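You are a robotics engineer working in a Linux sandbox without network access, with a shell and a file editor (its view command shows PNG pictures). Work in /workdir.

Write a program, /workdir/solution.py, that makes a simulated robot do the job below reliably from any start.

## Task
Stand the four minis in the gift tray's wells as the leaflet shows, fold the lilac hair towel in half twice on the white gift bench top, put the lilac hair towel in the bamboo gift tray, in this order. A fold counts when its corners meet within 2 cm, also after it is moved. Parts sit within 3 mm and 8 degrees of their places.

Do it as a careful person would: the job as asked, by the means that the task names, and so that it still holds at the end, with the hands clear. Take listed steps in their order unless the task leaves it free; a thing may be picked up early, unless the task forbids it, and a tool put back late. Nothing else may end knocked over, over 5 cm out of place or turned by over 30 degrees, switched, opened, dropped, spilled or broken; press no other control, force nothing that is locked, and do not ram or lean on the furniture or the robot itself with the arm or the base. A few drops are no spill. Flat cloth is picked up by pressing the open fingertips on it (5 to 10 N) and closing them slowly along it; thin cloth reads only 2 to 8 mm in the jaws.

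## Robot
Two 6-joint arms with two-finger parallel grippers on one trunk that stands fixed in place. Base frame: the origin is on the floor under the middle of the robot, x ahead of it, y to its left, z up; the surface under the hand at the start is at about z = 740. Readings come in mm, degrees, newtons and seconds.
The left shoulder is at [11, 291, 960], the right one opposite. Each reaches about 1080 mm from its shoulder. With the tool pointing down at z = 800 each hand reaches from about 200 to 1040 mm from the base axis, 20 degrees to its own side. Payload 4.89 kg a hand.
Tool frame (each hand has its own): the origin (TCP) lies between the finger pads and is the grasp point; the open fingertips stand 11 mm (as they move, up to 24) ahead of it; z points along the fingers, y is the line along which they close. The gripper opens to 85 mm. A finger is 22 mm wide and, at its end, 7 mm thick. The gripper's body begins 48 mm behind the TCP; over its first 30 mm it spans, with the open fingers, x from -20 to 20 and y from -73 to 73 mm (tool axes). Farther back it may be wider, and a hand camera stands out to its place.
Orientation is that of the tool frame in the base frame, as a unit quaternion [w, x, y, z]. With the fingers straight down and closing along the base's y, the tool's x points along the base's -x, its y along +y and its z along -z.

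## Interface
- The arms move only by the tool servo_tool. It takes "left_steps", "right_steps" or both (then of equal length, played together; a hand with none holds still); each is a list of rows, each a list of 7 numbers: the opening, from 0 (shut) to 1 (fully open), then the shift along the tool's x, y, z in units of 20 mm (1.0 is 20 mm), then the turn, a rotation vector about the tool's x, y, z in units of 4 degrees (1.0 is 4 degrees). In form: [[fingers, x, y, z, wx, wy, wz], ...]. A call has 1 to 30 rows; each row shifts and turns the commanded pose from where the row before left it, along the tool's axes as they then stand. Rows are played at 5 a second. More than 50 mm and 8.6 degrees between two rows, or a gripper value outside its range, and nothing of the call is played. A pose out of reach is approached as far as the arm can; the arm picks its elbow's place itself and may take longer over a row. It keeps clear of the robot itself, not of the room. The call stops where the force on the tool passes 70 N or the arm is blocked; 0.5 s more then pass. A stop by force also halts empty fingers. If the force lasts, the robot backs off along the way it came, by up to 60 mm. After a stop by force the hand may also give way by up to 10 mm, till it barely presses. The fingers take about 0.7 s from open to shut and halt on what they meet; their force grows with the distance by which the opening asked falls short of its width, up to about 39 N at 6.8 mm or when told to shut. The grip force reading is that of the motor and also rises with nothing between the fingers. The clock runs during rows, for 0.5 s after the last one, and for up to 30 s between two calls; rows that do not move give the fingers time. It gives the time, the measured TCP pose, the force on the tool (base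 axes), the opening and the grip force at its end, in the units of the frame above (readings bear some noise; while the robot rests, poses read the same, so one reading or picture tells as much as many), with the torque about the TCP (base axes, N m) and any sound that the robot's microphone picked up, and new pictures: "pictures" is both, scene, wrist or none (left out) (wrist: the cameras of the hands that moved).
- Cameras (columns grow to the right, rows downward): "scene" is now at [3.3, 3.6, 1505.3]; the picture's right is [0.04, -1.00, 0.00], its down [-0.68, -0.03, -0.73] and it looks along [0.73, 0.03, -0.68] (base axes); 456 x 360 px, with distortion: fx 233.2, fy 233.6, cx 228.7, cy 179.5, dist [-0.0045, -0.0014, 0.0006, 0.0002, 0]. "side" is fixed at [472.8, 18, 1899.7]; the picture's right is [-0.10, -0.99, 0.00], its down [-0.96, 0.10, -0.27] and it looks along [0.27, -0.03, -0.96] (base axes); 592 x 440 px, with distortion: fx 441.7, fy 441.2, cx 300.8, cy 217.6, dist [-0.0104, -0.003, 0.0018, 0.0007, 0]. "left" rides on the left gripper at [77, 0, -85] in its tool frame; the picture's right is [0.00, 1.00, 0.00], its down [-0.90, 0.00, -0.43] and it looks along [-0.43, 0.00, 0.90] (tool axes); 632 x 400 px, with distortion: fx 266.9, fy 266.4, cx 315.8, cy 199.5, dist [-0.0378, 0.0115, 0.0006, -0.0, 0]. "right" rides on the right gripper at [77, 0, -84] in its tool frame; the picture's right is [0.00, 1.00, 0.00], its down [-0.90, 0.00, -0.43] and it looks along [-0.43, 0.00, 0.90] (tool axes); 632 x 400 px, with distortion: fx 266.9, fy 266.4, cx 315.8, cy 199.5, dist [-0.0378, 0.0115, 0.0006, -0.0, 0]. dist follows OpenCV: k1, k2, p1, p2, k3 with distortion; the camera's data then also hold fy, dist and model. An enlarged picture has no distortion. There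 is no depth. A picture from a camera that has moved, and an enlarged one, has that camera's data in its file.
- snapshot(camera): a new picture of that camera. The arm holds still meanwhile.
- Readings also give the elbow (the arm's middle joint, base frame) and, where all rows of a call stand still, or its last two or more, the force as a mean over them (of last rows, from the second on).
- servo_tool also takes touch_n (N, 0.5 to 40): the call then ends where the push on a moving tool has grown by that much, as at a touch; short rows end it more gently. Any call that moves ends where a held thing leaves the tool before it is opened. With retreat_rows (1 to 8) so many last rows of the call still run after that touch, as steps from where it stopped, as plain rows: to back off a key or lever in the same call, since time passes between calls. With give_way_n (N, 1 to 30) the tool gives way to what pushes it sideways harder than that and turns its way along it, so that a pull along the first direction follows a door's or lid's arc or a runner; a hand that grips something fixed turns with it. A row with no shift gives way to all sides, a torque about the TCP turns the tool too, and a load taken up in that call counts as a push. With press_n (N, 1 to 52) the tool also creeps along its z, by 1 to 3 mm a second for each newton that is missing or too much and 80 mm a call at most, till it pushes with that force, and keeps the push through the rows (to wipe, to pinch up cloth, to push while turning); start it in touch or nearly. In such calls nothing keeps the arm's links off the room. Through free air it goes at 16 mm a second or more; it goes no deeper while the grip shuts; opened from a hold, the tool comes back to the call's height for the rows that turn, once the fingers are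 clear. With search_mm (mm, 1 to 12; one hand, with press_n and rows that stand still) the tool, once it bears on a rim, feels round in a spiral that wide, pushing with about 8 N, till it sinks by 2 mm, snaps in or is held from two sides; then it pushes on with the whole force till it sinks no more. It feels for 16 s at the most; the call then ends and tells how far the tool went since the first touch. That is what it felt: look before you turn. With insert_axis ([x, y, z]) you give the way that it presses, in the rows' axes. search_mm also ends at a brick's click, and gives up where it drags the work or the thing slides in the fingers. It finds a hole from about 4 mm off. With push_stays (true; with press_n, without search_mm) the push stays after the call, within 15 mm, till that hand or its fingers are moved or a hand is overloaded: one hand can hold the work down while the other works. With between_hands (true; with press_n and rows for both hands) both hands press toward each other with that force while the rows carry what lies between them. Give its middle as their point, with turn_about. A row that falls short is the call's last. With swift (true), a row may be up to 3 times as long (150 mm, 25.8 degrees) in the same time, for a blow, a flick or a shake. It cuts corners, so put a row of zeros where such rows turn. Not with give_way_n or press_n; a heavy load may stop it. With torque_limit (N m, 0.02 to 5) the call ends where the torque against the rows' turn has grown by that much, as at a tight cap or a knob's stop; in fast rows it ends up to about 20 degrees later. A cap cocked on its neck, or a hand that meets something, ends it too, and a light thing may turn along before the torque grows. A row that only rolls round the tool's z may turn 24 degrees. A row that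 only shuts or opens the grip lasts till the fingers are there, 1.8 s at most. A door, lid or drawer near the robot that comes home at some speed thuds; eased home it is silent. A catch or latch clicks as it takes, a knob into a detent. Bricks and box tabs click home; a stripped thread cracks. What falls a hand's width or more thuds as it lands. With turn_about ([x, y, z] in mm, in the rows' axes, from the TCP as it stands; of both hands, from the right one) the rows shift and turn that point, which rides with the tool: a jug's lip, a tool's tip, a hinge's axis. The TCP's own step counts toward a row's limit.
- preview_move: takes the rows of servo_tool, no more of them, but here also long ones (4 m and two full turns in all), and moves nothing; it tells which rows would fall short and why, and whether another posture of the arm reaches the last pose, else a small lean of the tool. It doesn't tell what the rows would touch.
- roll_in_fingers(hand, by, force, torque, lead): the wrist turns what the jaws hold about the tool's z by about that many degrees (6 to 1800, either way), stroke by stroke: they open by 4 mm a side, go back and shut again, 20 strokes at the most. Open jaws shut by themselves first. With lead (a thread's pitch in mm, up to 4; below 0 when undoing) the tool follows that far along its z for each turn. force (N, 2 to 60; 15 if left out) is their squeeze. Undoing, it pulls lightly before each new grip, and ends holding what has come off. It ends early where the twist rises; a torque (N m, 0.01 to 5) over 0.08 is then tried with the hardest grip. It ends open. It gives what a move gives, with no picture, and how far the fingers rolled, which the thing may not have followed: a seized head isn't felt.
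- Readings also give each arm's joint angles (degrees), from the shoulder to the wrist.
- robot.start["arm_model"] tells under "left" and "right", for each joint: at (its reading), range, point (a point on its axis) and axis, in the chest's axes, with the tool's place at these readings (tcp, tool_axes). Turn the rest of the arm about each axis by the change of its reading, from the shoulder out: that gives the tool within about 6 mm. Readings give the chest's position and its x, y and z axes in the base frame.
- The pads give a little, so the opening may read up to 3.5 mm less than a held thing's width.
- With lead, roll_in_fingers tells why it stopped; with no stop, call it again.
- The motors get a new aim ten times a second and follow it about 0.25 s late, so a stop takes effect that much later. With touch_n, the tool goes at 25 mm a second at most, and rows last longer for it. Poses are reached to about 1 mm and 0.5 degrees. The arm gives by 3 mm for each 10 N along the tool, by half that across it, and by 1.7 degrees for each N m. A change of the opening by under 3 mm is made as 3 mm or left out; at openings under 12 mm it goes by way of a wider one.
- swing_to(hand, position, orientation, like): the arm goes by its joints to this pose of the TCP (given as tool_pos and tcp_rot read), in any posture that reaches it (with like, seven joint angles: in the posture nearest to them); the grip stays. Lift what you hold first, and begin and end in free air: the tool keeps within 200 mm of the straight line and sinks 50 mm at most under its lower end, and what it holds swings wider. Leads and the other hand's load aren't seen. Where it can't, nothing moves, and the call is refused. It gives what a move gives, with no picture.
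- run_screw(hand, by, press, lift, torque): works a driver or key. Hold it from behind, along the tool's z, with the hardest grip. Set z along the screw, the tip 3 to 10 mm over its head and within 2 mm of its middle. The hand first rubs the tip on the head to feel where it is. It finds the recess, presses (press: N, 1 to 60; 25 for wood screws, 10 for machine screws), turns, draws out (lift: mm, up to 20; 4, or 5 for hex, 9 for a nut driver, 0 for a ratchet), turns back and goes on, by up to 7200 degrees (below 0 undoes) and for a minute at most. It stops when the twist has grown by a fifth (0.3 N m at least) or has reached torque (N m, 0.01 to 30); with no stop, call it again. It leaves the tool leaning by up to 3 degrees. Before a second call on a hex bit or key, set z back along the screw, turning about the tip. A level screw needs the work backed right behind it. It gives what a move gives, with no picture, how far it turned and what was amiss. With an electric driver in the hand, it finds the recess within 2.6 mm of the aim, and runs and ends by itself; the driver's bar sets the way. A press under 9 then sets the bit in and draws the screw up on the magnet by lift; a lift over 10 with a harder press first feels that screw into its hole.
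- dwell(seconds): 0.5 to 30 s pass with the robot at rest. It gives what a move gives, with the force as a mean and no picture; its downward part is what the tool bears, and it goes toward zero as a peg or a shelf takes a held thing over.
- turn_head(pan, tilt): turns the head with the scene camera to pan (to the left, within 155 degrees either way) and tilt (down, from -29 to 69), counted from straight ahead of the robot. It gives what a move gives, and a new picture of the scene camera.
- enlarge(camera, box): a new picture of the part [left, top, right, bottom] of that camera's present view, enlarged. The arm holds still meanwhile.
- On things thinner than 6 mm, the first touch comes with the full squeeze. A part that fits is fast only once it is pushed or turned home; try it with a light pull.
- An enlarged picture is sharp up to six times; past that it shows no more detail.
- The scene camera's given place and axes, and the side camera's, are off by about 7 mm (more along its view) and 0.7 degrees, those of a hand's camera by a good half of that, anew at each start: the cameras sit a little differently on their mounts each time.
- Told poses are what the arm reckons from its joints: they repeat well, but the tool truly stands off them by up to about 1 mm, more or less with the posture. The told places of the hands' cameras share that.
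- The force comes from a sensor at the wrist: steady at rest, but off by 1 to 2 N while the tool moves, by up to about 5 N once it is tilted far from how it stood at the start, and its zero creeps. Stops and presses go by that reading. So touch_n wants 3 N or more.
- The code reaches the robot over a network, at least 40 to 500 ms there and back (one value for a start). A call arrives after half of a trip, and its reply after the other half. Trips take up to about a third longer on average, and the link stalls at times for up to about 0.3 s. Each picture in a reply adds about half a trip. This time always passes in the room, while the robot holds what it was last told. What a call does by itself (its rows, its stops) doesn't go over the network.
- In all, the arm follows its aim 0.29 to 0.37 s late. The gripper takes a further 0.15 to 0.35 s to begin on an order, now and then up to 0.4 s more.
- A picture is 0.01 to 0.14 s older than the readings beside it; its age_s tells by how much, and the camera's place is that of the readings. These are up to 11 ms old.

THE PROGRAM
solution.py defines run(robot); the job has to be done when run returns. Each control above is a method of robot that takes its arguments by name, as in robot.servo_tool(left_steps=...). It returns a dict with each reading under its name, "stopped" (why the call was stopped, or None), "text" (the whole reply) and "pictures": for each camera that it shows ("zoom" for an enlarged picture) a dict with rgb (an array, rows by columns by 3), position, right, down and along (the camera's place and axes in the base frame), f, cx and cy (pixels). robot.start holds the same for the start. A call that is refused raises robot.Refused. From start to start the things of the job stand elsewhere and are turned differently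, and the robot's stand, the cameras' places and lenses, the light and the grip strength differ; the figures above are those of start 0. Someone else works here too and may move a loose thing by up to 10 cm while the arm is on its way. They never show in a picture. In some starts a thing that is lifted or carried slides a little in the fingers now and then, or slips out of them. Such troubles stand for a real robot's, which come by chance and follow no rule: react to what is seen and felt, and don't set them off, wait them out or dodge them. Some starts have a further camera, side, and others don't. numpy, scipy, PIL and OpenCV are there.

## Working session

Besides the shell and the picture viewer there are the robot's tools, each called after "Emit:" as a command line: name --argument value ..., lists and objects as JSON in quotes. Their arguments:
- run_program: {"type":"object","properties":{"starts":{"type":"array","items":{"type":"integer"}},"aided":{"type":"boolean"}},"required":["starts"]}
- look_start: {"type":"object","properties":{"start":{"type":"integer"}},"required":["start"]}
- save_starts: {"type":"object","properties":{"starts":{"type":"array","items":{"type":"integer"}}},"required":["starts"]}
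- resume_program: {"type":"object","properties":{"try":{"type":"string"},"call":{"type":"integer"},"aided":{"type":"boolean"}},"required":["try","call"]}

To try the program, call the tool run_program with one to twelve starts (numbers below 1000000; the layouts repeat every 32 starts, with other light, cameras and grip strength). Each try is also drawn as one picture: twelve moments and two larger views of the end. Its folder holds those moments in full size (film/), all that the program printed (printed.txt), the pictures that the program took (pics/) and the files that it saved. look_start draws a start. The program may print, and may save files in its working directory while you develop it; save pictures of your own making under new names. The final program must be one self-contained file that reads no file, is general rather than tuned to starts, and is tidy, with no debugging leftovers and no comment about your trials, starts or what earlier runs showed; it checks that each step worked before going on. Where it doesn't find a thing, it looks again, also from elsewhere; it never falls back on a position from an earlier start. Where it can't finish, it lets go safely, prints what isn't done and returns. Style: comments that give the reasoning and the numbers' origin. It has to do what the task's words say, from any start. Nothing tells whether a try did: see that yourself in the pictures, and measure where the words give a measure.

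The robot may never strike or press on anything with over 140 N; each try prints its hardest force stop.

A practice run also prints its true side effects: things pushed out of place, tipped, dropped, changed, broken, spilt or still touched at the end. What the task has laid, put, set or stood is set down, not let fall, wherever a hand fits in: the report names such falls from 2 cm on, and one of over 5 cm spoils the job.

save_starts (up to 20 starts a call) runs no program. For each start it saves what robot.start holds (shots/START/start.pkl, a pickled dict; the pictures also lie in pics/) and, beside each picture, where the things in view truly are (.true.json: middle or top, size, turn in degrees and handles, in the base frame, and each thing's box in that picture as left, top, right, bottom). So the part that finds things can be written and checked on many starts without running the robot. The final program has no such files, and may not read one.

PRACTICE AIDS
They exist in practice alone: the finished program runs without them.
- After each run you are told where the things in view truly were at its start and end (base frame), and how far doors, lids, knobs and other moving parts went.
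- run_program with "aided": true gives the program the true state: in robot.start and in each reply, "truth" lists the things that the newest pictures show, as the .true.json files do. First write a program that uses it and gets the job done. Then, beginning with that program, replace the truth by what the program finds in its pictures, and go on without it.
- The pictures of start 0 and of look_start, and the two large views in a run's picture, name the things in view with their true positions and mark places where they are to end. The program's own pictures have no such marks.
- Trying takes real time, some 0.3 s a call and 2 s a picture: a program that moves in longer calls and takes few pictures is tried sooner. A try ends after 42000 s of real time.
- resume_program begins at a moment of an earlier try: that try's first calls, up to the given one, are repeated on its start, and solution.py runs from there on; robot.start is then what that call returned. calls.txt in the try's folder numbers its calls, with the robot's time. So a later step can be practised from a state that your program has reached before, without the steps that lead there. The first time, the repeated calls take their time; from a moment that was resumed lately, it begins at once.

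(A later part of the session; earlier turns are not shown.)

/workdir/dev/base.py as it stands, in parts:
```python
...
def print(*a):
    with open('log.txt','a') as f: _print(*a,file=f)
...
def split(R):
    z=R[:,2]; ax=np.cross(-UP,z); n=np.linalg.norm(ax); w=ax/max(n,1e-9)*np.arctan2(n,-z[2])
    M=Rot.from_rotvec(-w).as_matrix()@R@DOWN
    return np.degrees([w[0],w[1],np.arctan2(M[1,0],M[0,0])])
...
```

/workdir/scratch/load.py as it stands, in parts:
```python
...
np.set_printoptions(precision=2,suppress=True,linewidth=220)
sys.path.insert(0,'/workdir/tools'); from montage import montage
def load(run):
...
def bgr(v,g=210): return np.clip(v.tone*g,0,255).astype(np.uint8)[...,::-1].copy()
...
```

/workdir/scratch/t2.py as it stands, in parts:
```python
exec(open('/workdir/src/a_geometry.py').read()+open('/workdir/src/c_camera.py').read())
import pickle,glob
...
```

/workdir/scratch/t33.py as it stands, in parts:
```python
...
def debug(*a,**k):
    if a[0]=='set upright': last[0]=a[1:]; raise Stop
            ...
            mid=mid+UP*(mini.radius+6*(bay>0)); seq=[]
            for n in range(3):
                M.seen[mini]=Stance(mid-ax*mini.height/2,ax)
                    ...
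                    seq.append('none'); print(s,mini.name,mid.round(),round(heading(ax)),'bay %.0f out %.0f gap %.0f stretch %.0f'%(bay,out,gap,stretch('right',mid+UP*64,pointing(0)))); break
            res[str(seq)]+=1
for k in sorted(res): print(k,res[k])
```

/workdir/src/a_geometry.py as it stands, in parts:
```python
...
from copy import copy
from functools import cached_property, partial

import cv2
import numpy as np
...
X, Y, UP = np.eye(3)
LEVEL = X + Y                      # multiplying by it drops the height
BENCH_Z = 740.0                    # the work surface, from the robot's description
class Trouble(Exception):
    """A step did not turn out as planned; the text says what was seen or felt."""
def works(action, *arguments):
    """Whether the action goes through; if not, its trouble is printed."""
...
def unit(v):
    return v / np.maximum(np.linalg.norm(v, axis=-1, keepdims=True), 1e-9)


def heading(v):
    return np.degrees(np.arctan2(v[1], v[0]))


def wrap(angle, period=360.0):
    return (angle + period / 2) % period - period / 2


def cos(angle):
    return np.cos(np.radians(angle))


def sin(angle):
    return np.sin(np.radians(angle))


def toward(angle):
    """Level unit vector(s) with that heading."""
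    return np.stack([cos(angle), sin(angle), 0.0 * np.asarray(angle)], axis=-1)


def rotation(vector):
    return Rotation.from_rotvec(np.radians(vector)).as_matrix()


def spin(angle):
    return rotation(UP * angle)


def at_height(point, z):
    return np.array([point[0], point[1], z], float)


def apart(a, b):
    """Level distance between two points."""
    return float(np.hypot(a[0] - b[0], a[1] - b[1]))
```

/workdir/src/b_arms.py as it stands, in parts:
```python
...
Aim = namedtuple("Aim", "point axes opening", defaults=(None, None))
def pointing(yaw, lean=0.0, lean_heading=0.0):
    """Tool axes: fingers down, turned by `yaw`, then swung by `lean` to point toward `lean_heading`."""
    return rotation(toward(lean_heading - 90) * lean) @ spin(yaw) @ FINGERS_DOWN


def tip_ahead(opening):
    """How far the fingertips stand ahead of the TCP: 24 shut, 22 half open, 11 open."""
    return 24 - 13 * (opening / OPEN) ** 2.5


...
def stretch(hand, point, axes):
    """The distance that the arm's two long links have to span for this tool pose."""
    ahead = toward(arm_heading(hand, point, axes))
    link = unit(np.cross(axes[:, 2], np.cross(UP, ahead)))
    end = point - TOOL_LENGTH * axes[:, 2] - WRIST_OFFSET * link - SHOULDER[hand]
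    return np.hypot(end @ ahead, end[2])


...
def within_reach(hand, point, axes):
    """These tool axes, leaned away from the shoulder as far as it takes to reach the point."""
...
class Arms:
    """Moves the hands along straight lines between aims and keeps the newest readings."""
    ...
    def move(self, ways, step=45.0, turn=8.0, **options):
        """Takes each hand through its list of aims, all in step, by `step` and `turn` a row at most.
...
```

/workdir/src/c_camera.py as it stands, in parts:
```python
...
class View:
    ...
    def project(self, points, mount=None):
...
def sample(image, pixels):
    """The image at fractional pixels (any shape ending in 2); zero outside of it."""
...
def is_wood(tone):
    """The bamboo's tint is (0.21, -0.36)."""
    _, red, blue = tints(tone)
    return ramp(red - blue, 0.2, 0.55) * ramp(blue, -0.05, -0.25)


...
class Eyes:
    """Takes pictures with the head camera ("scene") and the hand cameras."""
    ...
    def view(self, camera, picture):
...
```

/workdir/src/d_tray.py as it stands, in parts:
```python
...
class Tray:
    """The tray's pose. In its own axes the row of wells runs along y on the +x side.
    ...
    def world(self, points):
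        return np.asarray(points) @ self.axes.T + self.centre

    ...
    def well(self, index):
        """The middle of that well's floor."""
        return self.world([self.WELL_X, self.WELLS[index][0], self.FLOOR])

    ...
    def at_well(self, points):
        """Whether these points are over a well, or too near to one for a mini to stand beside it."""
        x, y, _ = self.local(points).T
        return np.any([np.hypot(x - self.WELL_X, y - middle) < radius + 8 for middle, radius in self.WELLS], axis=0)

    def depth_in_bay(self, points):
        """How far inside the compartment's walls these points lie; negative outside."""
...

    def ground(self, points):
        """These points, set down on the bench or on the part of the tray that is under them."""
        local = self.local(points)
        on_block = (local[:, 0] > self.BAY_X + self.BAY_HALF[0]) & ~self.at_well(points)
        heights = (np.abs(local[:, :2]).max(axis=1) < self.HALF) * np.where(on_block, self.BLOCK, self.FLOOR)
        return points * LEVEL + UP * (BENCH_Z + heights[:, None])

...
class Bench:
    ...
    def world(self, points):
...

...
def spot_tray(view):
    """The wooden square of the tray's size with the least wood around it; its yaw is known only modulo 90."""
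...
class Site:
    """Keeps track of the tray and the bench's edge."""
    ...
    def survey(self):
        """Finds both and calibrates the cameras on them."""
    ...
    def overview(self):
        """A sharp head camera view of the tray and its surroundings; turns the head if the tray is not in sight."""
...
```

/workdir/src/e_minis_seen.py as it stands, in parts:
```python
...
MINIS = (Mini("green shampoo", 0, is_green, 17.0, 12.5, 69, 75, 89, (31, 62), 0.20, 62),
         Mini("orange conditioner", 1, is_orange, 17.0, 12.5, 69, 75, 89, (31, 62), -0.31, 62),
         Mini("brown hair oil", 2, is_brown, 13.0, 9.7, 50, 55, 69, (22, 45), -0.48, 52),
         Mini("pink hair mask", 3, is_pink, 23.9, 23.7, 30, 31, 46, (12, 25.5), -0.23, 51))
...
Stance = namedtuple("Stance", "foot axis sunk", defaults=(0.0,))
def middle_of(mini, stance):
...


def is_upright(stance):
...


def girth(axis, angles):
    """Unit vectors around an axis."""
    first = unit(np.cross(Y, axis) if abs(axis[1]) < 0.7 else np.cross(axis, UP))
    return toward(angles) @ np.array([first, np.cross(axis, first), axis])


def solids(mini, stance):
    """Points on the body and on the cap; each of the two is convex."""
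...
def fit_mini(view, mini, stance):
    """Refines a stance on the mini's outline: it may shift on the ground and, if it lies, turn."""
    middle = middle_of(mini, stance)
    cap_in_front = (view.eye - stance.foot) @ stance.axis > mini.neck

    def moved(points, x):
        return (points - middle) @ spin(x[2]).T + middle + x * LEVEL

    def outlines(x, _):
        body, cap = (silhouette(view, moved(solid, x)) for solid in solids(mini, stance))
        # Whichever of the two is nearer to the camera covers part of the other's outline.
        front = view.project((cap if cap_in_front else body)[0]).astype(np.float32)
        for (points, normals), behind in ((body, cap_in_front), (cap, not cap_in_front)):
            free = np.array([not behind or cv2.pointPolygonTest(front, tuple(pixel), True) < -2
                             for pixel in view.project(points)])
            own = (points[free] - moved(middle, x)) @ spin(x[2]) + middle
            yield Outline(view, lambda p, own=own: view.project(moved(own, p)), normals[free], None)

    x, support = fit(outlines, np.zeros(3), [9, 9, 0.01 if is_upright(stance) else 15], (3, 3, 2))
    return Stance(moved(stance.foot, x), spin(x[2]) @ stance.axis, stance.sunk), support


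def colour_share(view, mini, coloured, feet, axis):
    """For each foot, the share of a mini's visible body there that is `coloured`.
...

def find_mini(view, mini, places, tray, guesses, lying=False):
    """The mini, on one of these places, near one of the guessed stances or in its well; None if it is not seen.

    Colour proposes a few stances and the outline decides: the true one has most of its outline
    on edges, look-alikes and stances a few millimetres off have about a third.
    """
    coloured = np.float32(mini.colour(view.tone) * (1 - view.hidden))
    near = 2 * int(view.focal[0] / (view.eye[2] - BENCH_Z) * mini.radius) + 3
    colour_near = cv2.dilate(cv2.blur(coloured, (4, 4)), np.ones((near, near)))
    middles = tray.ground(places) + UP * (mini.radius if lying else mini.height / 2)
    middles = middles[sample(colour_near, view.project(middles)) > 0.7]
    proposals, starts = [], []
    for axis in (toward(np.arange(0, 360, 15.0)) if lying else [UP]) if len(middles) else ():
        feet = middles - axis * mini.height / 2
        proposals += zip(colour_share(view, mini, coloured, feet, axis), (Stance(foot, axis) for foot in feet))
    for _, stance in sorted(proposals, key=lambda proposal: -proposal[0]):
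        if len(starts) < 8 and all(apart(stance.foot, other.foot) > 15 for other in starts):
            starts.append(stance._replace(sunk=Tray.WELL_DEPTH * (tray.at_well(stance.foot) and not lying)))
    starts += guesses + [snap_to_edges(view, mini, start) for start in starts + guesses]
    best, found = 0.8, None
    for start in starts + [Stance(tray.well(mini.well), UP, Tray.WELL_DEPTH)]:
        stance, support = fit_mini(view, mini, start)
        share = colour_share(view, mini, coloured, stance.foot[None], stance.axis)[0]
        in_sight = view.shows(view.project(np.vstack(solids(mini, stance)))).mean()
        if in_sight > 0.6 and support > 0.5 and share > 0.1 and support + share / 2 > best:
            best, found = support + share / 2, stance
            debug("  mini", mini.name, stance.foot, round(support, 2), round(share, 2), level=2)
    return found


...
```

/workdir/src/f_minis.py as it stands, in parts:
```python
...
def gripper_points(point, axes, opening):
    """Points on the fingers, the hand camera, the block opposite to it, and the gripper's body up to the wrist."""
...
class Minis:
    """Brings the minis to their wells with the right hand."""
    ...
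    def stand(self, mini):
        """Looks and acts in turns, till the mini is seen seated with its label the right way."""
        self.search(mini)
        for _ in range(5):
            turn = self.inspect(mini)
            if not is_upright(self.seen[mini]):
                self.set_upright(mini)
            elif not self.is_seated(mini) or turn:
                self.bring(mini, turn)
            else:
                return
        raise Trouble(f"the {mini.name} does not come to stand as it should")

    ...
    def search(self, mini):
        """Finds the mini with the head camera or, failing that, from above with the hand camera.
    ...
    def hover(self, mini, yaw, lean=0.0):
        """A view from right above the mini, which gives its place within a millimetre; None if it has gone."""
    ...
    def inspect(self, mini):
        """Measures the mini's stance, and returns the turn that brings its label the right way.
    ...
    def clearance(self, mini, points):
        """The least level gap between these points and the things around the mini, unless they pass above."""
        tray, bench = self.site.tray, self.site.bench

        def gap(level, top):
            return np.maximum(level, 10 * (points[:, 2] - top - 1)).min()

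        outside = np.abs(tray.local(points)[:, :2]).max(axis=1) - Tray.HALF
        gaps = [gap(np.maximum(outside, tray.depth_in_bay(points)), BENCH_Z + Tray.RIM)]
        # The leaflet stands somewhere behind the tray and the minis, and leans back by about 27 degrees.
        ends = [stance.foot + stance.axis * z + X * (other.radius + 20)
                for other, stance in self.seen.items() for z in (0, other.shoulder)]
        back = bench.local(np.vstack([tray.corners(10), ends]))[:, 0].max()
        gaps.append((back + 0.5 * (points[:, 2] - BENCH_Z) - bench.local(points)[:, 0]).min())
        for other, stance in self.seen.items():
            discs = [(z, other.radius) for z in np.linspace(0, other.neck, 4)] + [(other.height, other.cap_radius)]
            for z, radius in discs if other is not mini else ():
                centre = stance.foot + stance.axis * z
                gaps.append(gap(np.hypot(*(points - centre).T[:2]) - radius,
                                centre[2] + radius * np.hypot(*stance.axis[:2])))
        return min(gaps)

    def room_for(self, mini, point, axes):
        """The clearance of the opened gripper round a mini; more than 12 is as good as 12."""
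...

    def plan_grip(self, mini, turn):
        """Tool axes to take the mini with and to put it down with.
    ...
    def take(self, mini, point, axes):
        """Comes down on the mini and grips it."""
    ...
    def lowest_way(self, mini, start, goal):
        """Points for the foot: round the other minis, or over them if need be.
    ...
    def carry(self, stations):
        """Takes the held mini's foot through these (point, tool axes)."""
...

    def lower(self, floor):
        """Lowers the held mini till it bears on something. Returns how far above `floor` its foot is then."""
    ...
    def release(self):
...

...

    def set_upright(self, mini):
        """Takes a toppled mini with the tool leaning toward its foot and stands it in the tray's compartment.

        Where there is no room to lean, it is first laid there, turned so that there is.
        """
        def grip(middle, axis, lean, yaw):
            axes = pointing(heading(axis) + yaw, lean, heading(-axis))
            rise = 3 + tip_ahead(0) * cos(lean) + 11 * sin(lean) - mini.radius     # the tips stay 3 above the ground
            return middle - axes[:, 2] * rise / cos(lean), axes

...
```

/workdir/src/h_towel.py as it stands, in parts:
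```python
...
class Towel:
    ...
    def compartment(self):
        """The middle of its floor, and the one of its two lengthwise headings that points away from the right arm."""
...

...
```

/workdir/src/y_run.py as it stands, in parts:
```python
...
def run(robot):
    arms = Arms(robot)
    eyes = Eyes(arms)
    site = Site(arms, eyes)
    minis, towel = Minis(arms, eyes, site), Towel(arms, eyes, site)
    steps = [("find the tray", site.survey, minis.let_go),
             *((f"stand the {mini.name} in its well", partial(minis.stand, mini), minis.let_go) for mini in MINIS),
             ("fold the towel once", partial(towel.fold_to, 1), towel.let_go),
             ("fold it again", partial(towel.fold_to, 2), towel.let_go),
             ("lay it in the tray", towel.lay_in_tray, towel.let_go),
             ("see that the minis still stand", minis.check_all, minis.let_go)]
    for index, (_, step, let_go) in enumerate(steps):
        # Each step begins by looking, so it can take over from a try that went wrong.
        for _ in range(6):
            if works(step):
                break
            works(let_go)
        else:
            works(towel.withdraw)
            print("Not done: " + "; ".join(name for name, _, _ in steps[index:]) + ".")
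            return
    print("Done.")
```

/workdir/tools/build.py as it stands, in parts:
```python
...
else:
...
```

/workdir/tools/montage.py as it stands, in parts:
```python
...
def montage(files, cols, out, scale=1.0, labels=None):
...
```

```bash
cd /workdir && cp -r src scratch/src_before_topple && python3 - <<'E'
import sys; sys.path.insert(0,'/workdir/tools'); from sub import sub
# perception: a toppled mini may lean on the tray
sub('e_minis_seen.py','''    """Refines a stance on the mini's outline: it may shift on the ground and, if it lies, turn."""
    middle = middle_of(mini, stance)
    cap_in_front = (view.eye - stance.foot) @ stance.axis > mini.neck

    def moved(points, x):
        return (points - middle) @ spin(x[2]).T + middle + x * LEVEL
''','''    """Refines a stance on the mini's outline: it may shift on the ground, turn if it lies, and tip if it leans."""
    leans, hinge = 0.01 < abs(stance.axis[2]) < cos(20), unit(np.cross(stance.axis, UP))
    pivot = min(np.vstack(solids(mini, stance)), key=lambda point: point[2]) if leans else middle_of(mini, stance)
    cap_in_front = (view.eye - stance.foot) @ stance.axis > mini.neck

    def turn(x):
        return spin(x[2]) @ rotation(hinge * x[3] * leans)

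    def moved(points, x):
        return (points - pivot) @ turn(x).T + pivot + at_height(x, 0)
''')
sub('e_minis_seen.py','''(points[free] - moved(middle, x)) @ spin(x[2]) + middle''','''(points[free] - moved(pivot, x)) @ turn(x) + pivot''')
sub('e_minis_seen.py','''np.zeros(3), [9, 9, 0.01 if is_upright(stance) else 15], (3, 3, 2))
    return Stance(moved(stance.foot, x), spin(x[2]) @ stance.axis, stance.sunk), support''','''np.zeros(4), [9, 9, 0.01 if is_upright(stance) else 15, 10], (3, 3, 2))
    return Stance(moved(stance.foot, x), turn(x) @ stance.axis, stance.sunk), support''')
sub('e_minis_seen.py','''    middles = tray.ground(places) + UP * (mini.radius if lying else mini.height / 2)
    middles = middles[sample(colour_near, view.project(middles)) > 0.7]
    proposals, starts = [], []
    for axis in (toward(np.arange(0, 360, 15.0)) if lying else [UP]) if len(middles) else ():
        feet = middles - axis * mini.height / 2
        proposals += zip(colour_share(view, mini, coloured, feet, axis), (Stance(foot, axis) for foot in feet))
    for _, stance in sorted(proposals, key=lambda proposal: -proposal[0]):
        if len(starts) < 8 and all(apart(stance.foot, other.foot) > 15 for other in starts):
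            starts.append(stance._replace(sunk=Tray.WELL_DEPTH * (tray.at_well(stance.foot) and not lying)))
''','''    ground, starts = tray.ground(places), []
    by_wall = np.abs(tray.depth_in_bay(ground) + 15) < 15 + mini.height / 2
    by_wall |= (ground[:, 2] > BENCH_Z) & (tray.depth_in_bay(ground) < 0)
    for pitch in (0, -35, -18, 18, 35, 55) if lying else (90,):
        middles = ground[by_wall] if pitch % 90 else ground       # only the tray can hold a mini aslant
        middles = middles + UP * (mini.radius * cos(pitch) + mini.height / 2 * sin(abs(pitch)))
        middles = middles[sample(colour_near, view.project(middles)) > 0.7]
        axes = toward(np.arange(0, 360, 15.0)) * cos(pitch) + UP * sin(pitch) if lying else [UP]
        starts += [stance._replace(sunk=Tray.WELL_DEPTH * (tray.at_well(stance.foot) and not lying))
                   for stance in best_by_colour(view, mini, coloured, middles, axes)]
''')
sub('e_minis_seen.py','''    by_wall = np.abs(tray.depth_in_bay(ground) + 15) < 15 + mini.height / 2
    by_wall |= (ground[:, 2] > BENCH_Z) & (tray.depth_in_bay(ground) < 0)
''','''    by_wall = np.minimum(*tray.gaps(ground)) < mini.height / 2
''')
sub('e_minis_seen.py','''def find_mini(''','''def best_by_colour(view, mini, coloured, middles, axes):
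    """Of the stances with one of these middles and axes, up to eight distinct ones that cover the most colour."""
    proposals, best = [], []
    for axis in axes if len(middles) else ():
        feet = middles - axis * mini.height / 2
        proposals += zip(colour_share(view, mini, coloured, feet, axis), (Stance(foot, axis) for foot in feet))
    for _, stance in sorted(proposals, key=lambda proposal: -proposal[0]):
        if len(best) < 8 and all(apart(stance.foot, other.foot) > 15 for other in best):
            best.append(stance)
    return best


def find_mini(''')
sub('e_minis_seen.py','''        if in_sight > 0.6 and support > 0.5 and share > 0.1 and support + share / 2 > best:
            best, found = support + share / 2, stance
''','''        score = support + share / 2 - 0.08 * is_aslant(stance)      # its one more freedom makes any fit look better
        if in_sight > 0.6 and support > 0.5 and share > 0.1 and score > best:
            best, found = score, stance
''')
sub('e_minis_seen.py','''0.01 < abs(stance.axis[2]) < cos(20), unit''','''is_aslant(stance), unit''')
sub('e_minis_seen.py','''def girth(''','''def is_aslant(stance):
    return 0.01 < abs(stance.axis[2]) <= cos(20)


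def girth(''')
sub('d_tray.py','''    def ground(self, points):''','''    def gaps(self, points):
        """The level distances of these points from the outer wall, and from the block that has the wells."""
        local = self.local(points)
        outside = np.abs(local[:, :2]).max(axis=1) - self.HALF
        return np.maximum(outside, [self.INNER - self.HALF - outside, self.BAY_X + self.BAY_HALF[0] - local[:, 0]])

    def ground(self, points):''')
sub('f_minis.py','''        outside = np.abs(tray.local(points)[:, :2]).max(axis=1) - Tray.HALF
        gaps = [gap(np.maximum(outside, tray.depth_in_bay(points)), BENCH_Z + Tray.RIM)]
''','''        gaps = [gap(level, BENCH_Z + top) for level, top in zip(tray.gaps(points), (Tray.RIM, Tray.BLOCK))]
''')
s=open('/workdir/src/f_minis.py').read()
s=s[:s.index('    def set_upright(')]+'''    def grips_on_toppled(self, mini, stance, leans, rolls):
        """Tool poses that have room round a toppled mini. They lean toward its foot, and roll about its axis."""
        ahead = heading(stance.axis)
        for roll, lean, along in product(rolls, leans, (0.5, 0.25, 0.65)):
            for yaw in {180 * (lean < 25), 180 * (lean < -25)}:      # leaning far, the camera has to be on top
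                axes = rotation(toward(ahead) * roll) @ pointing(ahead + yaw, -lean, ahead)
                centre = stance.foot + stance.axis * along * mini.height
                # The fingertips stay 3 above the mini's underside.
                rise = 3 - mini.radius - gripper_points(0, axes, 2 * mini.radius + 14)[:, 2].min()
                point = centre + axes[:, 2] * rise / axes[2, 2]
                if self.room_for(mini, point, axes) > 3:
                    yield point, axes

    def plan_righting(self, mini, stance, at_once=False):
        """A grip on a toppled mini, then its foot and the tool axes in the compartment; None if there is no room.

        The hand sets it down leaning by 40 at most, or the camera would meet the tray. Where there is no
        room to take it with the rest of the turn, it is first laid in the compartment, so that there is.
        """
        place = self.site.tray.world([Tray.BAY_X, 0, Tray.FLOOR])
        pitch, hinge = np.degrees(np.arcsin(stance.axis[2])), unit(np.cross(stance.axis, UP))
        standing = 90, [lean for lean in (50 - pitch, 60 - pitch) if lean < 62], [0]
        laying = 0, (0, 20, -20, 35, -35), (0, 12, -12)
        for new_pitch, leans, rolls in [standing] if at_once else [standing, laying]:
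            for point, axes in self.grips_on_toppled(mini, stance, leans, rolls):
                for turn in sorted(range(-180, 180, 15), key=abs):
                    swing = spin(turn) @ rotation(hinge * (new_pitch - pitch))
                    axis = swing @ stance.axis
                    foot = place if new_pitch else place + UP * mini.radius - axis * mini.height / 2
                    put = foot + swing @ (point - stance.foot), swing @ axes
                    if (self.room_for(mini, *put) > 4 and gripper_points(*put, 2 * mini.radius)[:, 2].min() > place[2]
                            and (new_pitch or self.plan_righting(mini, Stance(foot, axis), at_once=True))):
                        return point, axes, foot, swing @ axes
        return None

    def set_upright(self, mini):
        """Takes a toppled mini one step toward standing in the tray's compartment."""
        if self.hover(mini, 0) is None or is_upright(self.seen[mini]):
            return
        stance = self.seen[mini]
        plan = self.plan_righting(mini, stance)
        if plan is None:
            self.stroke(mini, self.shift_for_room(mini))
            return
        point, take_axes, foot, put_axes = plan
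        debug("set upright", np.degrees(np.arccos(-take_axes[2, 2])).round(), foot[2] < BENCH_Z + 10)
        self.take(mini, point, take_axes)
        self.carry([(stance.foot + UP * 130, take_axes), (foot + UP * 130, put_axes), (foot + UP * 10, put_axes)])
        self.lower(foot[2] - 5)
        self.release()

    def shift_for_room(self, mini):
        """The shortest free way, across or along a toppled mini, to a place where the fingers fit round it."""
        foot, axis, _ = self.seen[mini]
        core = foot + np.outer(np.linspace(mini.radius / 2, mini.height - mini.radius / 2, 12), axis)
        least = min(self.clearance(mini, core), mini.radius) - 2
        ways = toward(heading(axis) + np.array([90, 270, 0, 180]))
        for distance in range(8, 100, 8):
            ways = [way for way in ways if self.clearance(mini, core + way * distance) > least
                    and self.site.bench.local(core + way * distance)[:, 0].mean() > 25]
            for way in ways:
                if self.plan_righting(mini, Stance(foot + way * (distance - 4), axis)):     # 4 to spare
                    return way * distance
        raise Trouble(f"there is no room for the fingers round the toppled {mini.name}")

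    def stroke(self, mini, shift):
        """Moves a toppled mini under the shut fingertips.

        Lengthwise it slides with them. Sideways it rolls half as far as they go, so it stays
        under their 22 wide ends for 8 at a time.
        """
        foot, axis, _ = self.seen[mini]
        across = unit(np.cross(axis, UP))
        strokes = max(1, round(abs(shift @ across) / 8))
        debug("stroke", shift, strokes)
        for done in range(strokes):
            top = foot + axis * mini.shoulder / 2 + UP * mini.radius / np.hypot(*axis[:2]) + shift * done / strokes
            axes = within_reach("right", top + UP * 40, pointing(wrap(heading(across), 180)))
            start = top + UP * 6 - tip_ahead(0) * axes[:, 2]
            self.arms.grip(["right"], [0])
            self.arms.move({"right": [Aim(at_height(start, self.arms.point("right")[2])), Aim(start + UP * 20, axes),
                                      Aim(start)]}, step=15)
            self.arms.grip(["right"], [0] * 8, press_n=4)
            end = self.arms.point("right") + (shift + across * (shift @ across)) / strokes
            self.arms.move({"right": [Aim(end)]}, step=4, press_n=4)
            self.arms.rise("right", start[2] + 20)
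'''
open('/workdir/src/f_minis.py','w').write(s)
sub('a_geometry.py','''from functools import cached_property, partial
''','''from functools import cached_property, partial
from itertools import product
''')
sub('f_minis.py','''        for _ in range(5):
            turn = self.inspect(mini)''','''        for _ in range(6):
            turn = self.inspect(mini)''')
t=open('/workdir/scratch/t33.py').read()
a=t.index("            for n in range(3):"); b=t.index("            res[str(seq)]")
t=t[:a]+'''            st=M.seen[mini]=Stance(mid-ax*mini.height/2,ax); t0=time.time()
            plan=M.plan_righting(mini,st)
            if plan: seq=['stand' if plan[2][2]<750 else 'lay']
            else:
                try: sh=M.shift_for_room(mini); seq=['drag' if abs(sh@ax)>1 else 'roll',int(round(np.linalg.norm(sh)))]
                except Trouble:
                    seq.append('none'); print(s,mini.name,mid.round(),round(heading(ax)),'bay %.0f out %.0f gap %.0f stretch %.0f  %.1fs'%(bay,out,gap,stretch('right',mid+UP*64,pointing(0)),time.time()-t0))
'''+t[b:]
open('/workdir/scratch/t33.py','w').write(t)
E
time python3 scratch/t33.py
```

```text
['drag', 16] 1
['drag', 8] 1
['lay'] 92
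['roll', 16] 6
['roll', 24] 2
['roll', 8] 5
['stand'] 73
real	0m11.783s
user	0m11.640s
sys	0m0.129s
```

```bash
cd /workdir && python3 - <<'E'
import sys; sys.path.insert(0,'/workdir/tools'); from sub import sub
sub('f_minis.py','''        for roll, lean, along in product(rolls, leans, (0.5, 0.25, 0.65)):
            for yaw in {180 * (lean < 25), 180 * (lean < -25)}:      # leaning far, the camera has to be on top
''','''        for roll, lean, along, yaw in product(rolls, leans, (0.5, 0.25, 0.65), (0, 180)):
            if lean * cos(yaw) > -25:      # leaning far, the camera has to be on top
''')
E
cat > dev/x_drop.py <<'E'


def run(robot):
    arms = Arms(robot); eyes = Eyes(arms); site = Site(arms, eyes); minis = Minis(arms, eyes, site)
    rng = np.random.default_rng(int(abs(robot.start["right_tool_pos"][0] * 10 + robot.start["left_tool_pos"][1] * 1000)))
    site.survey()
    for mini in MINIS:
        def stage():
            minis.search(mini); minis.hover(mini, 0) or minis.hover(mini, 0)
            A, _ = minis.plan_grip(mini, 0); foot = minis.seen[mini].foot
            minis.take(mini, foot + UP * mini.hold, A)
            a, b, c = minis.lowest_way(mini, foot, site.tray.well(mini.well))
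            track = np.vstack([np.linspace(a, b, 80), np.linspace(b, c, 80)])
            wall, block = site.tray.gaps(track)
            kind = rng.choice(["rim", "rim", "beside", "block"])
            pick = {"rim": wall < mini.radius, "beside": (wall > mini.radius + 2) & (wall < mini.radius + 10), "block": block < mini.radius}[kind]
            i = rng.choice(np.flatnonzero(pick))
            B = A
            if kind == "beside":
                l = site.tray.local(track[i]); B = rotation(site.tray.axes[:, int(abs(l[1]) > abs(l[0]))] * rng.choice([-28, 28])) @ A
            minis.carry([(a, A), (track[min(i, 79)], A), (track[i] - UP * 40 * (kind == "beside"), B)])
            debug("STAGE", mini.name, kind, site.tray.local(track[i]))
            arms.grip(["right"], [2 * mini.radius + 14] * 2); minis.holding = None
            site.overview()
            for t in arms.readings.get("truth") or []:
                if t["name"].startswith(mini.name.split()[0] + " mini"):
                    debug("TRUE", t["centre"], t["yaw"], t["tilt"], site.tray.local(np.array(t["centre"], float)))
        works(stage) or works(minis.let_go)
        for _ in range(3):
            if works(minis.stand, mini): break
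            works(minis.let_go)
        else:
            print("FAILED", mini.name)
E
python3 tools/build.py dev dev/x_drop.py
```

```text
1866 lines
```

Emit:
run_program --starts '[5121,5154,5188,5222,5257,5293,5329,5363]' --aided true

```text
start 5121: the program ran to its end; ended at 799 s after 304 calls; force stops 0; side effects: none; picture: runs/032_start5121/film.png
truly, at the start (base frame, mm): bamboo gift tray middle [819.0, -138.0, 756.0], turned -100.0 degrees; green mini shampoo bottle middle [895.0, -450.0, 784.0], turned -22.0 degrees; orange mini conditioner bottle middle [778.0, -382.0, 784.0], turned -43.0 degrees; brown mini hair oil bottle middle [698.0, -345.0, 774.0], turned -51.0 degrees; pink mini hair mask jar middle [945.0, -358.0, 763.0], turned -112.0 degrees; lilac hair towel middle [838.0, 326.0, 743.0], its own corners [[659.0, 135.0, 743.0], [947.0, 87.0, 743.0], [1020.0, 519.0, 743.0], [726.0, 566.0, 745.0]], 99% lying open; white gift bench top top [910.0, 100.0, 740.0], turned -90.0 degrees; bamboo gift tray top [825.0, -107.0, 746.0], turned -100.0 degrees
truly, at the end (base frame, mm): bamboo gift tray middle [819.0, -138.0, 756.0], turned -100.0 degrees; green mini shampoo bottle middle [894.0, -250.0, 790.0], turned -97.0 degrees; orange mini conditioner bottle middle [834.0, -240.0, 790.0], turned -99.0 degrees; brown mini hair oil bottle middle [776.0, -229.0, 780.0], turned -99.0 degrees; pink mini hair mask jar middle [818.0, -85.0, 770.0], turned -161.0 degrees; lilac hair towel middle [838.0, 326.0, 743.0], its own corners [[659.0, 135.0, 743.0], [947.0, 87.0, 743.0], [1020.0, 519.0, 743.0], [726.0, 566.0, 745.0]], 99% lying open; white gift bench top top [910.0, 100.0, 740.0], turned -90.0 degrees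; bamboo gift tray top [825.0, -107.0, 746.0], turned -100.0 degrees; gift set leaflet middle [1090.0, -217.0, 873.0], turned -90.0 degrees
Trouble: servo_tool was refused: row 7 steps farther than a row can; nothing moved.
Trouble: servo_tool was refused: row 7 steps farther than a row can; nothing moved.
Trouble: servo_tool was refused: row 7 steps farther than a row can; nothing moved.
FAILED pink hair mask

start 5154: the program ran to its end; ended at 681 s after 241 calls; force stops 0; side effects: none; picture: runs/032_start5154/film.png
truly, at the start (base frame, mm): bamboo gift tray middle [880.0, -323.0, 756.0], turned -179.0 degrees; green mini shampoo bottle middle [825.0, -618.0, 784.0], turned 72.0 degrees; orange mini conditioner bottle middle [754.0, -571.0, 784.0], turned -126.0 degrees; brown mini hair oil bottle middle [934.0, -571.0, 774.0], turned 179.0 degrees; pink mini hair mask jar middle [860.0, -541.0, 763.0], turned 100.0 degrees; lilac hair towel middle [880.0, 70.0, 743.0], its own corners [[698.0, -118.0, 743.0], [985.0, -171.0, 743.0], [1065.0, 260.0, 743.0], [771.0, 312.0, 745.0]], 99% lying open; white gift bench top top [960.0, -100.0, 740.0], turned -90.0 degrees; bamboo gift tray top [912.0, -322.0, 746.0], turned -179.0 degrees
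truly, at the end (base frame, mm): bamboo gift tray middle [880.0, -323.0, 756.0], turned -179.0 degrees; green mini shampoo bottle middle [783.0, -418.0, 790.0], turned 179.0 degrees; orange mini conditioner bottle middle [783.0, -357.0, 790.0], turned 179.0 degrees; brown mini hair oil bottle middle [869.0, -296.0, 759.0], turned 91.0 degrees; pink mini hair mask jar middle [774.0, -307.0, 788.0], turned 92.0 degrees; lilac hair towel middle [880.0, 70.0, 743.0], its own corners [[698.0, -118.0, 743.0], [985.0, -171.0, 743.0], [1065.0, 260.0, 743.0], [771.0, 312.0, 745.0]], 99% lying open; white gift bench top top [960.0, -100.0, 740.0], turned -90.0 degrees; bamboo gift tray top [912.0, -322.0, 746.0], turned -179.0 degrees
Trouble: the label of the brown hair oil cannot be made out.
Trouble: the label of the brown hair oil cannot be made out.
Trouble: the label of the brown hair oil cannot be made out.
FAILED brown hair oil
Trouble: there is no room for the fingers round the toppled pink hair mask.
Trouble: there is no room for the fingers round the toppled pink hair mask.
Trouble: the pink hair mask is not in sight.
FAILED pink hair mask

start 5188: the program ran to its end; ended at 1228 s after 489 calls; force stops 0; side effects: gift oil on the floor; picture: runs/032_start5188/film.png
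truly, at the start (base frame, mm): bamboo gift tray middle [802.0, -175.0, 756.0], turned -89.0 degrees; green mini shampoo bottle middle [720.0, -432.0, 784.0], turned 107.0 degrees; orange mini conditioner bottle middle [626.0, -440.0, 784.0], turned 168.0 degrees; brown mini hair oil bottle middle [633.0, -258.0, 774.0], turned 172.0 degrees; pink mini hair mask jar middle [884.0, -466.0, 763.0], turned 173.0 degrees; lilac hair towel middle [859.0, 282.0, 743.0], its own corners [[689.0, 83.0, 743.0], [979.0, 48.0, 743.0], [1032.0, 483.0, 743.0], [735.0, 516.0, 745.0]], 99% lying open; white gift bench top top [910.0, 100.0, 740.0], turned -90.0 degrees; bamboo gift tray top [801.0, -144.0, 746.0], turned -89.0 degrees
truly, at the end (base frame, mm): bamboo gift tray middle [800.0, -161.0, 756.0], turned -93.0 degrees; green mini shampoo bottle middle [888.0, -264.0, 790.0], turned -93.0 degrees; orange mini conditioner bottle middle [827.0, -261.0, 790.0], turned -92.0 degrees; brown mini hair oil bottle middle [746.0, -249.0, 13.0], turned 92.0 degrees; pink mini hair mask jar middle [707.0, -253.0, 769.0], turned 75.0 degrees; lilac hair towel middle [859.0, 282.0, 743.0], its own corners [[689.0, 83.0, 743.0], [979.0, 48.0, 743.0], [1032.0, 483.0, 743.0], [735.0, 516.0, 745.0]], 99% lying open; white gift bench top top [910.0, 100.0, 740.0], turned -90.0 degrees; bamboo gift tray top [802.0, -130.0, 746.0], turned -93.0 degrees; gift set leaflet middle [1091.0, -212.0, 873.0], turned -93.0 degrees
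Trouble: the brown hair oil is not in sight.
Trouble: the brown hair oil is not in sight.
Trouble: the brown hair oil is not in sight.
FAILED brown hair oil
Trouble: the pink hair mask does not come to stand as it should.
Trouble: the pink hair mask does not come to stand as it should.
Trouble: the pink hair mask does not come to stand as it should.
FAILED pink hair mask

start 5222: the program ran to its end; ended at 784 s after 311 calls; force stops 0; side effects: none; picture: runs/032_start5222/film.png
truly, at the start (base frame, mm): bamboo gift tray middle [821.0, -181.0, 756.0], turned -93.0 degrees; green mini shampoo bottle middle [623.0, -282.0, 784.0], turned -3.0 degrees; orange mini conditioner bottle middle [775.0, -387.0, 784.0], turned 29.0 degrees; brown mini hair oil bottle middle [871.0, -417.0, 774.0], turned 125.0 degrees; pink mini hair mask jar middle [678.0, -471.0, 763.0], turned -115.0 degrees; lilac hair towel middle [856.0, 314.0, 743.0], its own corners [[664.0, 136.0, 743.0], [947.0, 67.0, 743.0], [1052.0, 493.0, 743.0], [761.0, 561.0, 745.0]], 99% lying open; white gift bench top top [910.0, 100.0, 740.0], turned -90.0 degrees; bamboo gift tray top [823.0, -150.0, 746.0], turned -93.0 degrees
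truly, at the end (base frame, mm): bamboo gift tray middle [821.0, -181.0, 756.0], turned -93.0 degrees; green mini shampoo bottle middle [619.0, -281.0, 757.0], turned -94.0 degrees; orange mini conditioner bottle middle [848.0, -281.0, 790.0], turned -90.0 degrees; brown mini hair oil bottle middle [789.0, -277.0, 780.0], turned -94.0 degrees; pink mini hair mask jar middle [728.0, -274.0, 769.0], turned -94.0 degrees; lilac hair towel middle [856.0, 314.0, 743.0], its own corners [[664.0, 136.0, 743.0], [947.0, 67.0, 743.0], [1052.0, 493.0, 743.0], [761.0, 561.0, 745.0]], 99% lying open; white gift bench top top [910.0, 100.0, 740.0], turned -90.0 degrees; bamboo gift tray top [823.0, -150.0, 746.0], turned -93.0 degrees; gift set leaflet middle [1092.0, -194.0, 873.0], turned -92.0 degrees
Trouble: the label of the green shampoo cannot be made out.
Trouble: the label of the green shampoo cannot be made out.
Trouble: the label of the green shampoo cannot be made out.
FAILED green shampoo

start 5257: the program ran to its end; ended at 519 s after 234 calls; force stops 0; side effects: none; picture: runs/032_start5257/film.png
truly, at the start (base frame, mm): bamboo gift tray middle [837.0, -249.0, 756.0], turned -89.0 degrees; green mini shampoo bottle middle [693.0, -441.0, 784.0], turned 82.0 degrees; orange mini conditioner bottle middle [665.0, -387.0, 784.0], turned -174.0 degrees; brown mini hair oil bottle middle [850.0, -450.0, 774.0], turned 77.0 degrees; pink mini hair mask jar middle [926.0, -436.0, 763.0], turned -16.0 degrees; lilac hair towel middle [880.0, 218.0, 743.0], its own corners [[777.0, -23.0, 743.0], [1064.0, 30.0, 743.0], [986.0, 461.0, 743.0], [692.0, 405.0, 745.0]], 99% lying open; white gift bench top top [910.0, 0.0, 740.0], turned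 -90.0 degrees; bamboo gift tray top [837.0, -218.0, 746.0], turned -89.0 degrees
truly, at the end (base frame, mm): bamboo gift tray middle [837.0, -250.0, 756.0], turned -89.0 degrees; green mini shampoo bottle middle [931.0, -345.0, 790.0], turned -89.0 degrees; orange mini conditioner bottle middle [871.0, -347.0, 790.0], turned -90.0 degrees; brown mini hair oil bottle middle [812.0, -348.0, 780.0], turned -89.0 degrees; pink mini hair mask jar middle [750.0, -349.0, 769.0], turned -92.0 degrees; lilac hair towel middle [880.0, 218.0, 743.0], its own corners [[777.0, -23.0, 743.0], [1064.0, 30.0, 743.0], [986.0, 461.0, 743.0], [692.0, 405.0, 745.0]], 99% lying open; white gift bench top top [910.0, 0.0, 740.0], turned -90.0 degrees; bamboo gift tray top [836.0, -218.0, 746.0], turned -89.0 degrees; gift set leaflet middle [1095.0, -242.0, 873.0], turned -92.0 degrees

start 5293: the program ran to its end; ended at 14 s after 12 calls; force stops 0; side effects: none; picture: runs/032_start5293/film.png
truly, at the start (base frame, mm): bamboo gift tray middle [771.0, -118.0, 756.0], turned -95.0 degrees; green mini shampoo bottle middle [834.0, -462.0, 784.0], turned -9.0 degrees; orange mini conditioner bottle middle [899.0, -327.0, 784.0], turned 165.0 degrees; brown mini hair oil bottle middle [704.0, -365.0, 774.0], turned 76.0 degrees; pink mini hair mask jar middle [830.0, -370.0, 763.0], turned 115.0 degrees; lilac hair towel middle [890.0, 277.0, 743.0], its own corners [[708.0, 89.0, 743.0], [995.0, 36.0, 743.0], [1075.0, 467.0, 743.0], [781.0, 519.0, 745.0]], 99% lying open; white gift bench top top [910.0, 100.0, 740.0], turned -90.0 degrees; bamboo gift tray top [773.0, -87.0, 746.0], turned -95.0 degrees
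truly, at the end (base frame, mm): bamboo gift tray middle [771.0, -118.0, 756.0], turned -95.0 degrees; green mini shampoo bottle middle [834.0, -462.0, 784.0], turned -9.0 degrees; orange mini conditioner bottle middle [899.0, -327.0, 784.0], turned 165.0 degrees; brown mini hair oil bottle middle [704.0, -365.0, 774.0], turned 76.0 degrees; pink mini hair mask jar middle [830.0, -370.0, 763.0], turned 115.0 degrees; lilac hair towel middle [890.0, 277.0, 743.0], its own corners [[708.0, 89.0, 743.0], [995.0, 36.0, 743.0], [1075.0, 467.0, 743.0], [781.0, 519.0, 745.0]], 99% lying open; white gift bench top top [910.0, 100.0, 740.0], turned -90.0 degrees; bamboo gift tray top [773.0, -87.0, 746.0], turned -95.0 degrees
   raise Trouble("the tray is not in sight")
<run_path>.Trouble: the tray is not in sight

start 5329: the program ran to its end; ended at 13 s after 12 calls; force stops 0; side effects: none; picture: runs/032_start5329/film.png
truly, at the start (base frame, mm): bamboo gift tray middle [838.0, -131.0, 756.0], turned -94.0 degrees; green mini shampoo bottle middle [945.0, -368.0, 784.0], turned -128.0 degrees; orange mini conditioner bottle middle [907.0, -446.0, 784.0], turned 100.0 degrees; brown mini hair oil bottle middle [693.0, -397.0, 774.0], turned -34.0 degrees; pink mini hair mask jar middle [851.0, -336.0, 763.0], turned 172.0 degrees; lilac hair towel middle [818.0, 293.0, 743.0], its own corners [[626.0, 115.0, 743.0], [909.0, 46.0, 743.0], [1014.0, 472.0, 743.0], [723.0, 540.0, 745.0]], 99% lying open; white gift bench top top [910.0, 100.0, 740.0], turned -90.0 degrees; bamboo gift tray top [840.0, -99.0, 746.0], turned -94.0 degrees
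truly, at the end (base frame, mm): bamboo gift tray middle [838.0, -131.0, 756.0], turned -94.0 degrees; green mini shampoo bottle middle [945.0, -368.0, 784.0], turned -128.0 degrees; orange mini conditioner bottle middle [907.0, -446.0, 784.0], turned 100.0 degrees; brown mini hair oil bottle middle [693.0, -397.0, 774.0], turned -34.0 degrees; pink mini hair mask jar middle [851.0, -336.0, 763.0], turned 172.0 degrees; lilac hair towel middle [818.0, 293.0, 743.0], its own corners [[626.0, 115.0, 743.0], [909.0, 46.0, 743.0], [1014.0, 472.0, 743.0], [723.0, 540.0, 745.0]], 99% lying open; white gift bench top top [910.0, 100.0, 740.0], turned -90.0 degrees; bamboo gift tray top [840.0, -99.0, 746.0], turned -94.0 degrees
   raise Trouble("the tray is not in sight")
<run_path>.Trouble: the tray is not in sight

start 5363: the program ran to its end; ended at 756 s after 332 calls; force stops 0; side effects: none; picture: runs/032_start5363/film.png
truly, at the start (base frame, mm): bamboo gift tray middle [816.0, -275.0, 756.0], turned -92.0 degrees; green mini shampoo bottle middle [920.0, -478.0, 784.0], turned -94.0 degrees; orange mini conditioner bottle middle [836.0, -491.0, 784.0], turned -64.0 degrees; brown mini hair oil bottle middle [782.0, -591.0, 774.0], turned 155.0 degrees; pink mini hair mask jar middle [691.0, -588.0, 763.0], turned -82.0 degrees; lilac hair towel middle [840.0, 191.0, 743.0], its own corners [[709.0, -35.0, 743.0], [1000.0, -18.0, 743.0], [974.0, 420.0, 743.0], [676.0, 399.0, 745.0]], 99% lying open; white gift bench top top [910.0, -50.0, 740.0], turned -90.0 degrees; bamboo gift tray top [818.0, -244.0, 746.0], turned -92.0 degrees
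truly, at the end (base frame, mm): bamboo gift tray middle [886.0, -149.0, 756.0], turned -108.0 degrees; green mini shampoo bottle middle [945.0, -271.0, 790.0], turned -109.0 degrees; orange mini conditioner bottle middle [886.0, -252.0, 790.0], turned -107.0 degrees; brown mini hair oil bottle middle [862.0, -110.0, 759.0], turned 72.0 degrees; pink mini hair mask jar middle [776.0, -217.0, 777.0], turned -65.0 degrees; lilac hair towel middle [842.0, 194.0, 744.0], its own corners [[738.0, -26.0, 743.0], [1001.0, -16.0, 743.0], [974.0, 420.0, 743.0], [676.0, 399.0, 745.0]], 95% lying open; white gift bench top top [910.0, -50.0, 740.0], turned -90.0 degrees; bamboo gift tray top [895.0, -119.0, 746.0], turned -108.0 degrees; gift set leaflet middle [1114.0, -330.0, 873.0], turned -96.0 degrees
Trouble: servo_tool was refused: row 7 steps farther than a row can; nothing moved.
Trouble: servo_tool was refused: row 7 steps farther than a row can; nothing moved.
Trouble: servo_tool was refused: row 7 steps farther than a row can; nothing moved.
FAILED brown hair oil
Trouble: there is no room for the fingers round the toppled pink hair mask.
Trouble: there is no room for the fingers round the toppled pink hair mask.
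Trouble: there is no room for the fingers round the toppled pink hair mask.
FAILED pink hair mask
```

```bash
cd /workdir; sed -n 95,152p src/d_tray.py; grep -n "def is_wood" -A6 src/c_camera.py; grep -n "^class View" -A32 src/c_camera.py; cat > scratch/t36.py <<'E'
exec(open('/workdir/scratch/load.py').read())
ims=[]
for r in ('032_start5293','032_start5329'):
    V=load(r); rough=spot_tray(V[1]); print(r,None if rough is None else rough.pose,[v.file[-14:] for v in V[1:]],V[1].white,V[2].white)
    z=spot_tray(V[2]); print(None if z is None else z.pose)
    ims+=[cv2.imread(V[1].file),bgr(V[2]),cv2.cvtColor(np.uint8(is_wood(V[2].tone)*255),cv2.COLOR_GRAY2BGR)]
montage(ims,3,'/workdir/scratch/m.png',1)
E
python3 scratch/t36.py
```

```text
def tray_outlines(view, x, reach, mount_of=lambda x: None):
    """The tray's outlines for the pose x[:3].

    Wide searches go by the wood's colour, which has no look-alikes. Narrow ones add the wells and
    take the step in red minus blue, which neither blur nor a shadow on the bench displaces.
    """
    tray = Tray(*x[:3])
    curves = [(*tray.silhouette(view.eye), is_wood if reach > 3 else lambda tone: tone @ [4, 0, -4])]
    if reach <= 3:
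        curves.append((*tray.well_rims(), None))
    for points, directions, inside in curves:
        yield Outline(view, lambda p, points=points: view.project(Tray(*p[:3]).world(points), mount_of(p)),
                      outward(view, tray.world(points), directions @ tray.axes.T), inside, inside is None)


def fit_tray(view, tray, reaches):
    pose, support = fit(partial(tray_outlines, view), tray.pose, [20, 20, 10], reaches)
    return Tray(*pose), support


def spot_tray(view):
    """The wooden square of the tray's size with the least wood around it; its yaw is known only modulo 90."""
    cell, middle = 4.0, np.array([850.0, -100.0, BENCH_Z + Tray.RIM / 2])
    steps = np.arange(-720, 720, cell)
    side = int(2 * Tray.HALF / cell) | 1
    evidence = np.float32(2 * is_wood(view.tone) - 1 + is_lilac(view.tone))     # the towel may lie in it
    best, found = 0.25 * side ** 2, None
    for yaw in range(0, 90, 3):
        points = level_grid(steps, steps, 0) @ spin(yaw).T + middle
        pixels = view.project(points)
        wood = sample(evidence, pixels) * view.shows(pixels)
        inside, wider = (cv2.boxFilter(wood, -1, (n, n), normalize=False) for n in (side, side + 10))
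        score = 2 * inside - wider
        if score.max() > best:
            best, found = score.max(), Tray(*points.reshape(-1, 3)[score.argmax(), :2], yaw)
    return found


def find_tray(view, known=None):
    """The tray in a sharp picture; None if it is not seen.

    Empty wells are darker than the wood round them, which tells their side. Later, when they are
    filled, the side is the one that agrees with the `known` pose.
    """
    def darkness_of_wells(tray):
        rims = [view.project(tray.world(tray.well_rims(margin)[0])) for margin in (-4, 5)]
        inner, outer = (sample(view.tone, rim)[..., 0] + 0.05 for rim in rims)
        return (np.log(outer / inner) * view.shows(rims[0]) * view.shows(rims[1])).sum()

    rough = spot_tray(view)
    if rough is None:
        return None
    square, support = fit_tray(view, rough, (20, 10, 6))
    turns = [Tray(*square.pose[:2], wrap(square.yaw + quarter)) for quarter in (0, 90, 180, 270)]
    tray = max(turns, key=darkness_of_wells if known is None else lambda tray: cos(tray.yaw - known.yaw))
    return fit_tray(view, tray, (3, 2))[0] if support > 0.6 else None


100:def is_wood(tone):
101-    """The bamboo's tint is (0.21, -0.36)."""
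102-    _, red, blue = tints(tone)
103-    return ramp(red - blue, 0.2, 0.55) * ramp(blue, -0.05, -0.25)
104-
105-
106-def is_lilac(tone):
7:class View:
8-    """A picture and the geometry of its camera.
9-
10-    `mount` corrects the told camera pose: a shift and a rotation vector in the camera's axes.
11-    `tone` is the picture divided by the bench's colour, which takes out light and colour cast.
12-    `hidden` marks what the camera's own gripper covers.
13-    """
14-
15-    def __init__(self, picture, mount, white=None):
16-        rgb = picture["rgb"].astype(np.float32)
17-        self.white = self.find_white(rgb) if white is None else white
18-        self.tone = rgb / self.white
19-        self.size = np.array(rgb.shape[1::-1])
20-        self.hidden = np.zeros(rgb.shape[:2], np.float32)
21-        self.mount = mount
22-        self.told_eye = np.array(picture["position"], float)
23-        self.told_axes = Rotation.from_matrix(
24-            np.column_stack([picture[axis] for axis in ("right", "down", "along")])).as_matrix()
25-        self.focal = np.array([picture["f"], picture.get("fy", picture["f"])])
26-        self.centre = np.array([picture["cx"], picture["cy"]])
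27-        self.distortion = np.array(picture.get("dist", np.zeros(5)), float)
28-
29-    @staticmethod
30-    def find_white(rgb):
31-        """The bench is the brightest large, nearly colourless thing in sight."""
32-        pixels = rgb[::3, ::3].reshape(-1, 3) + 1
33-        pixels = pixels[(np.abs(np.log(pixels[:, ::2] / pixels[:, 1:2])) < 0.25).all(axis=1)]
34-        return np.median(pixels[pixels[:, 1] >= np.percentile(pixels[:, 1], 70)], axis=0)
35-
36-    @property
37-    def eye(self):
38-        return self.told_eye + self.told_axes @ self.mount[:3]
39-
032_start5293 [ 753.29 -110.95   87.  ] ['/002_scene.png', 's/003_zoom.png', '/005_scene.png', 's/006_zoom.png', '/008_scene.png', 's/009_zoom.png', '/011_scene.png', 's/012_zoom.png'] [135. 135. 121.] [135. 135. 121.]
[ 741.31 -110.33   87.  ]
032_start5329 [ 814.83 -128.48   84.  ] ['/002_scene.png', 's/003_zoom.png', '/005_scene.png', 's/006_zoom.png', '/008_scene.png', 's/009_zoom.png', '/011_scene.png', 's/012_zoom.png'] [151. 141. 123.] [151. 141. 123.]
[ 804.39 -129.65   87.  ]
```

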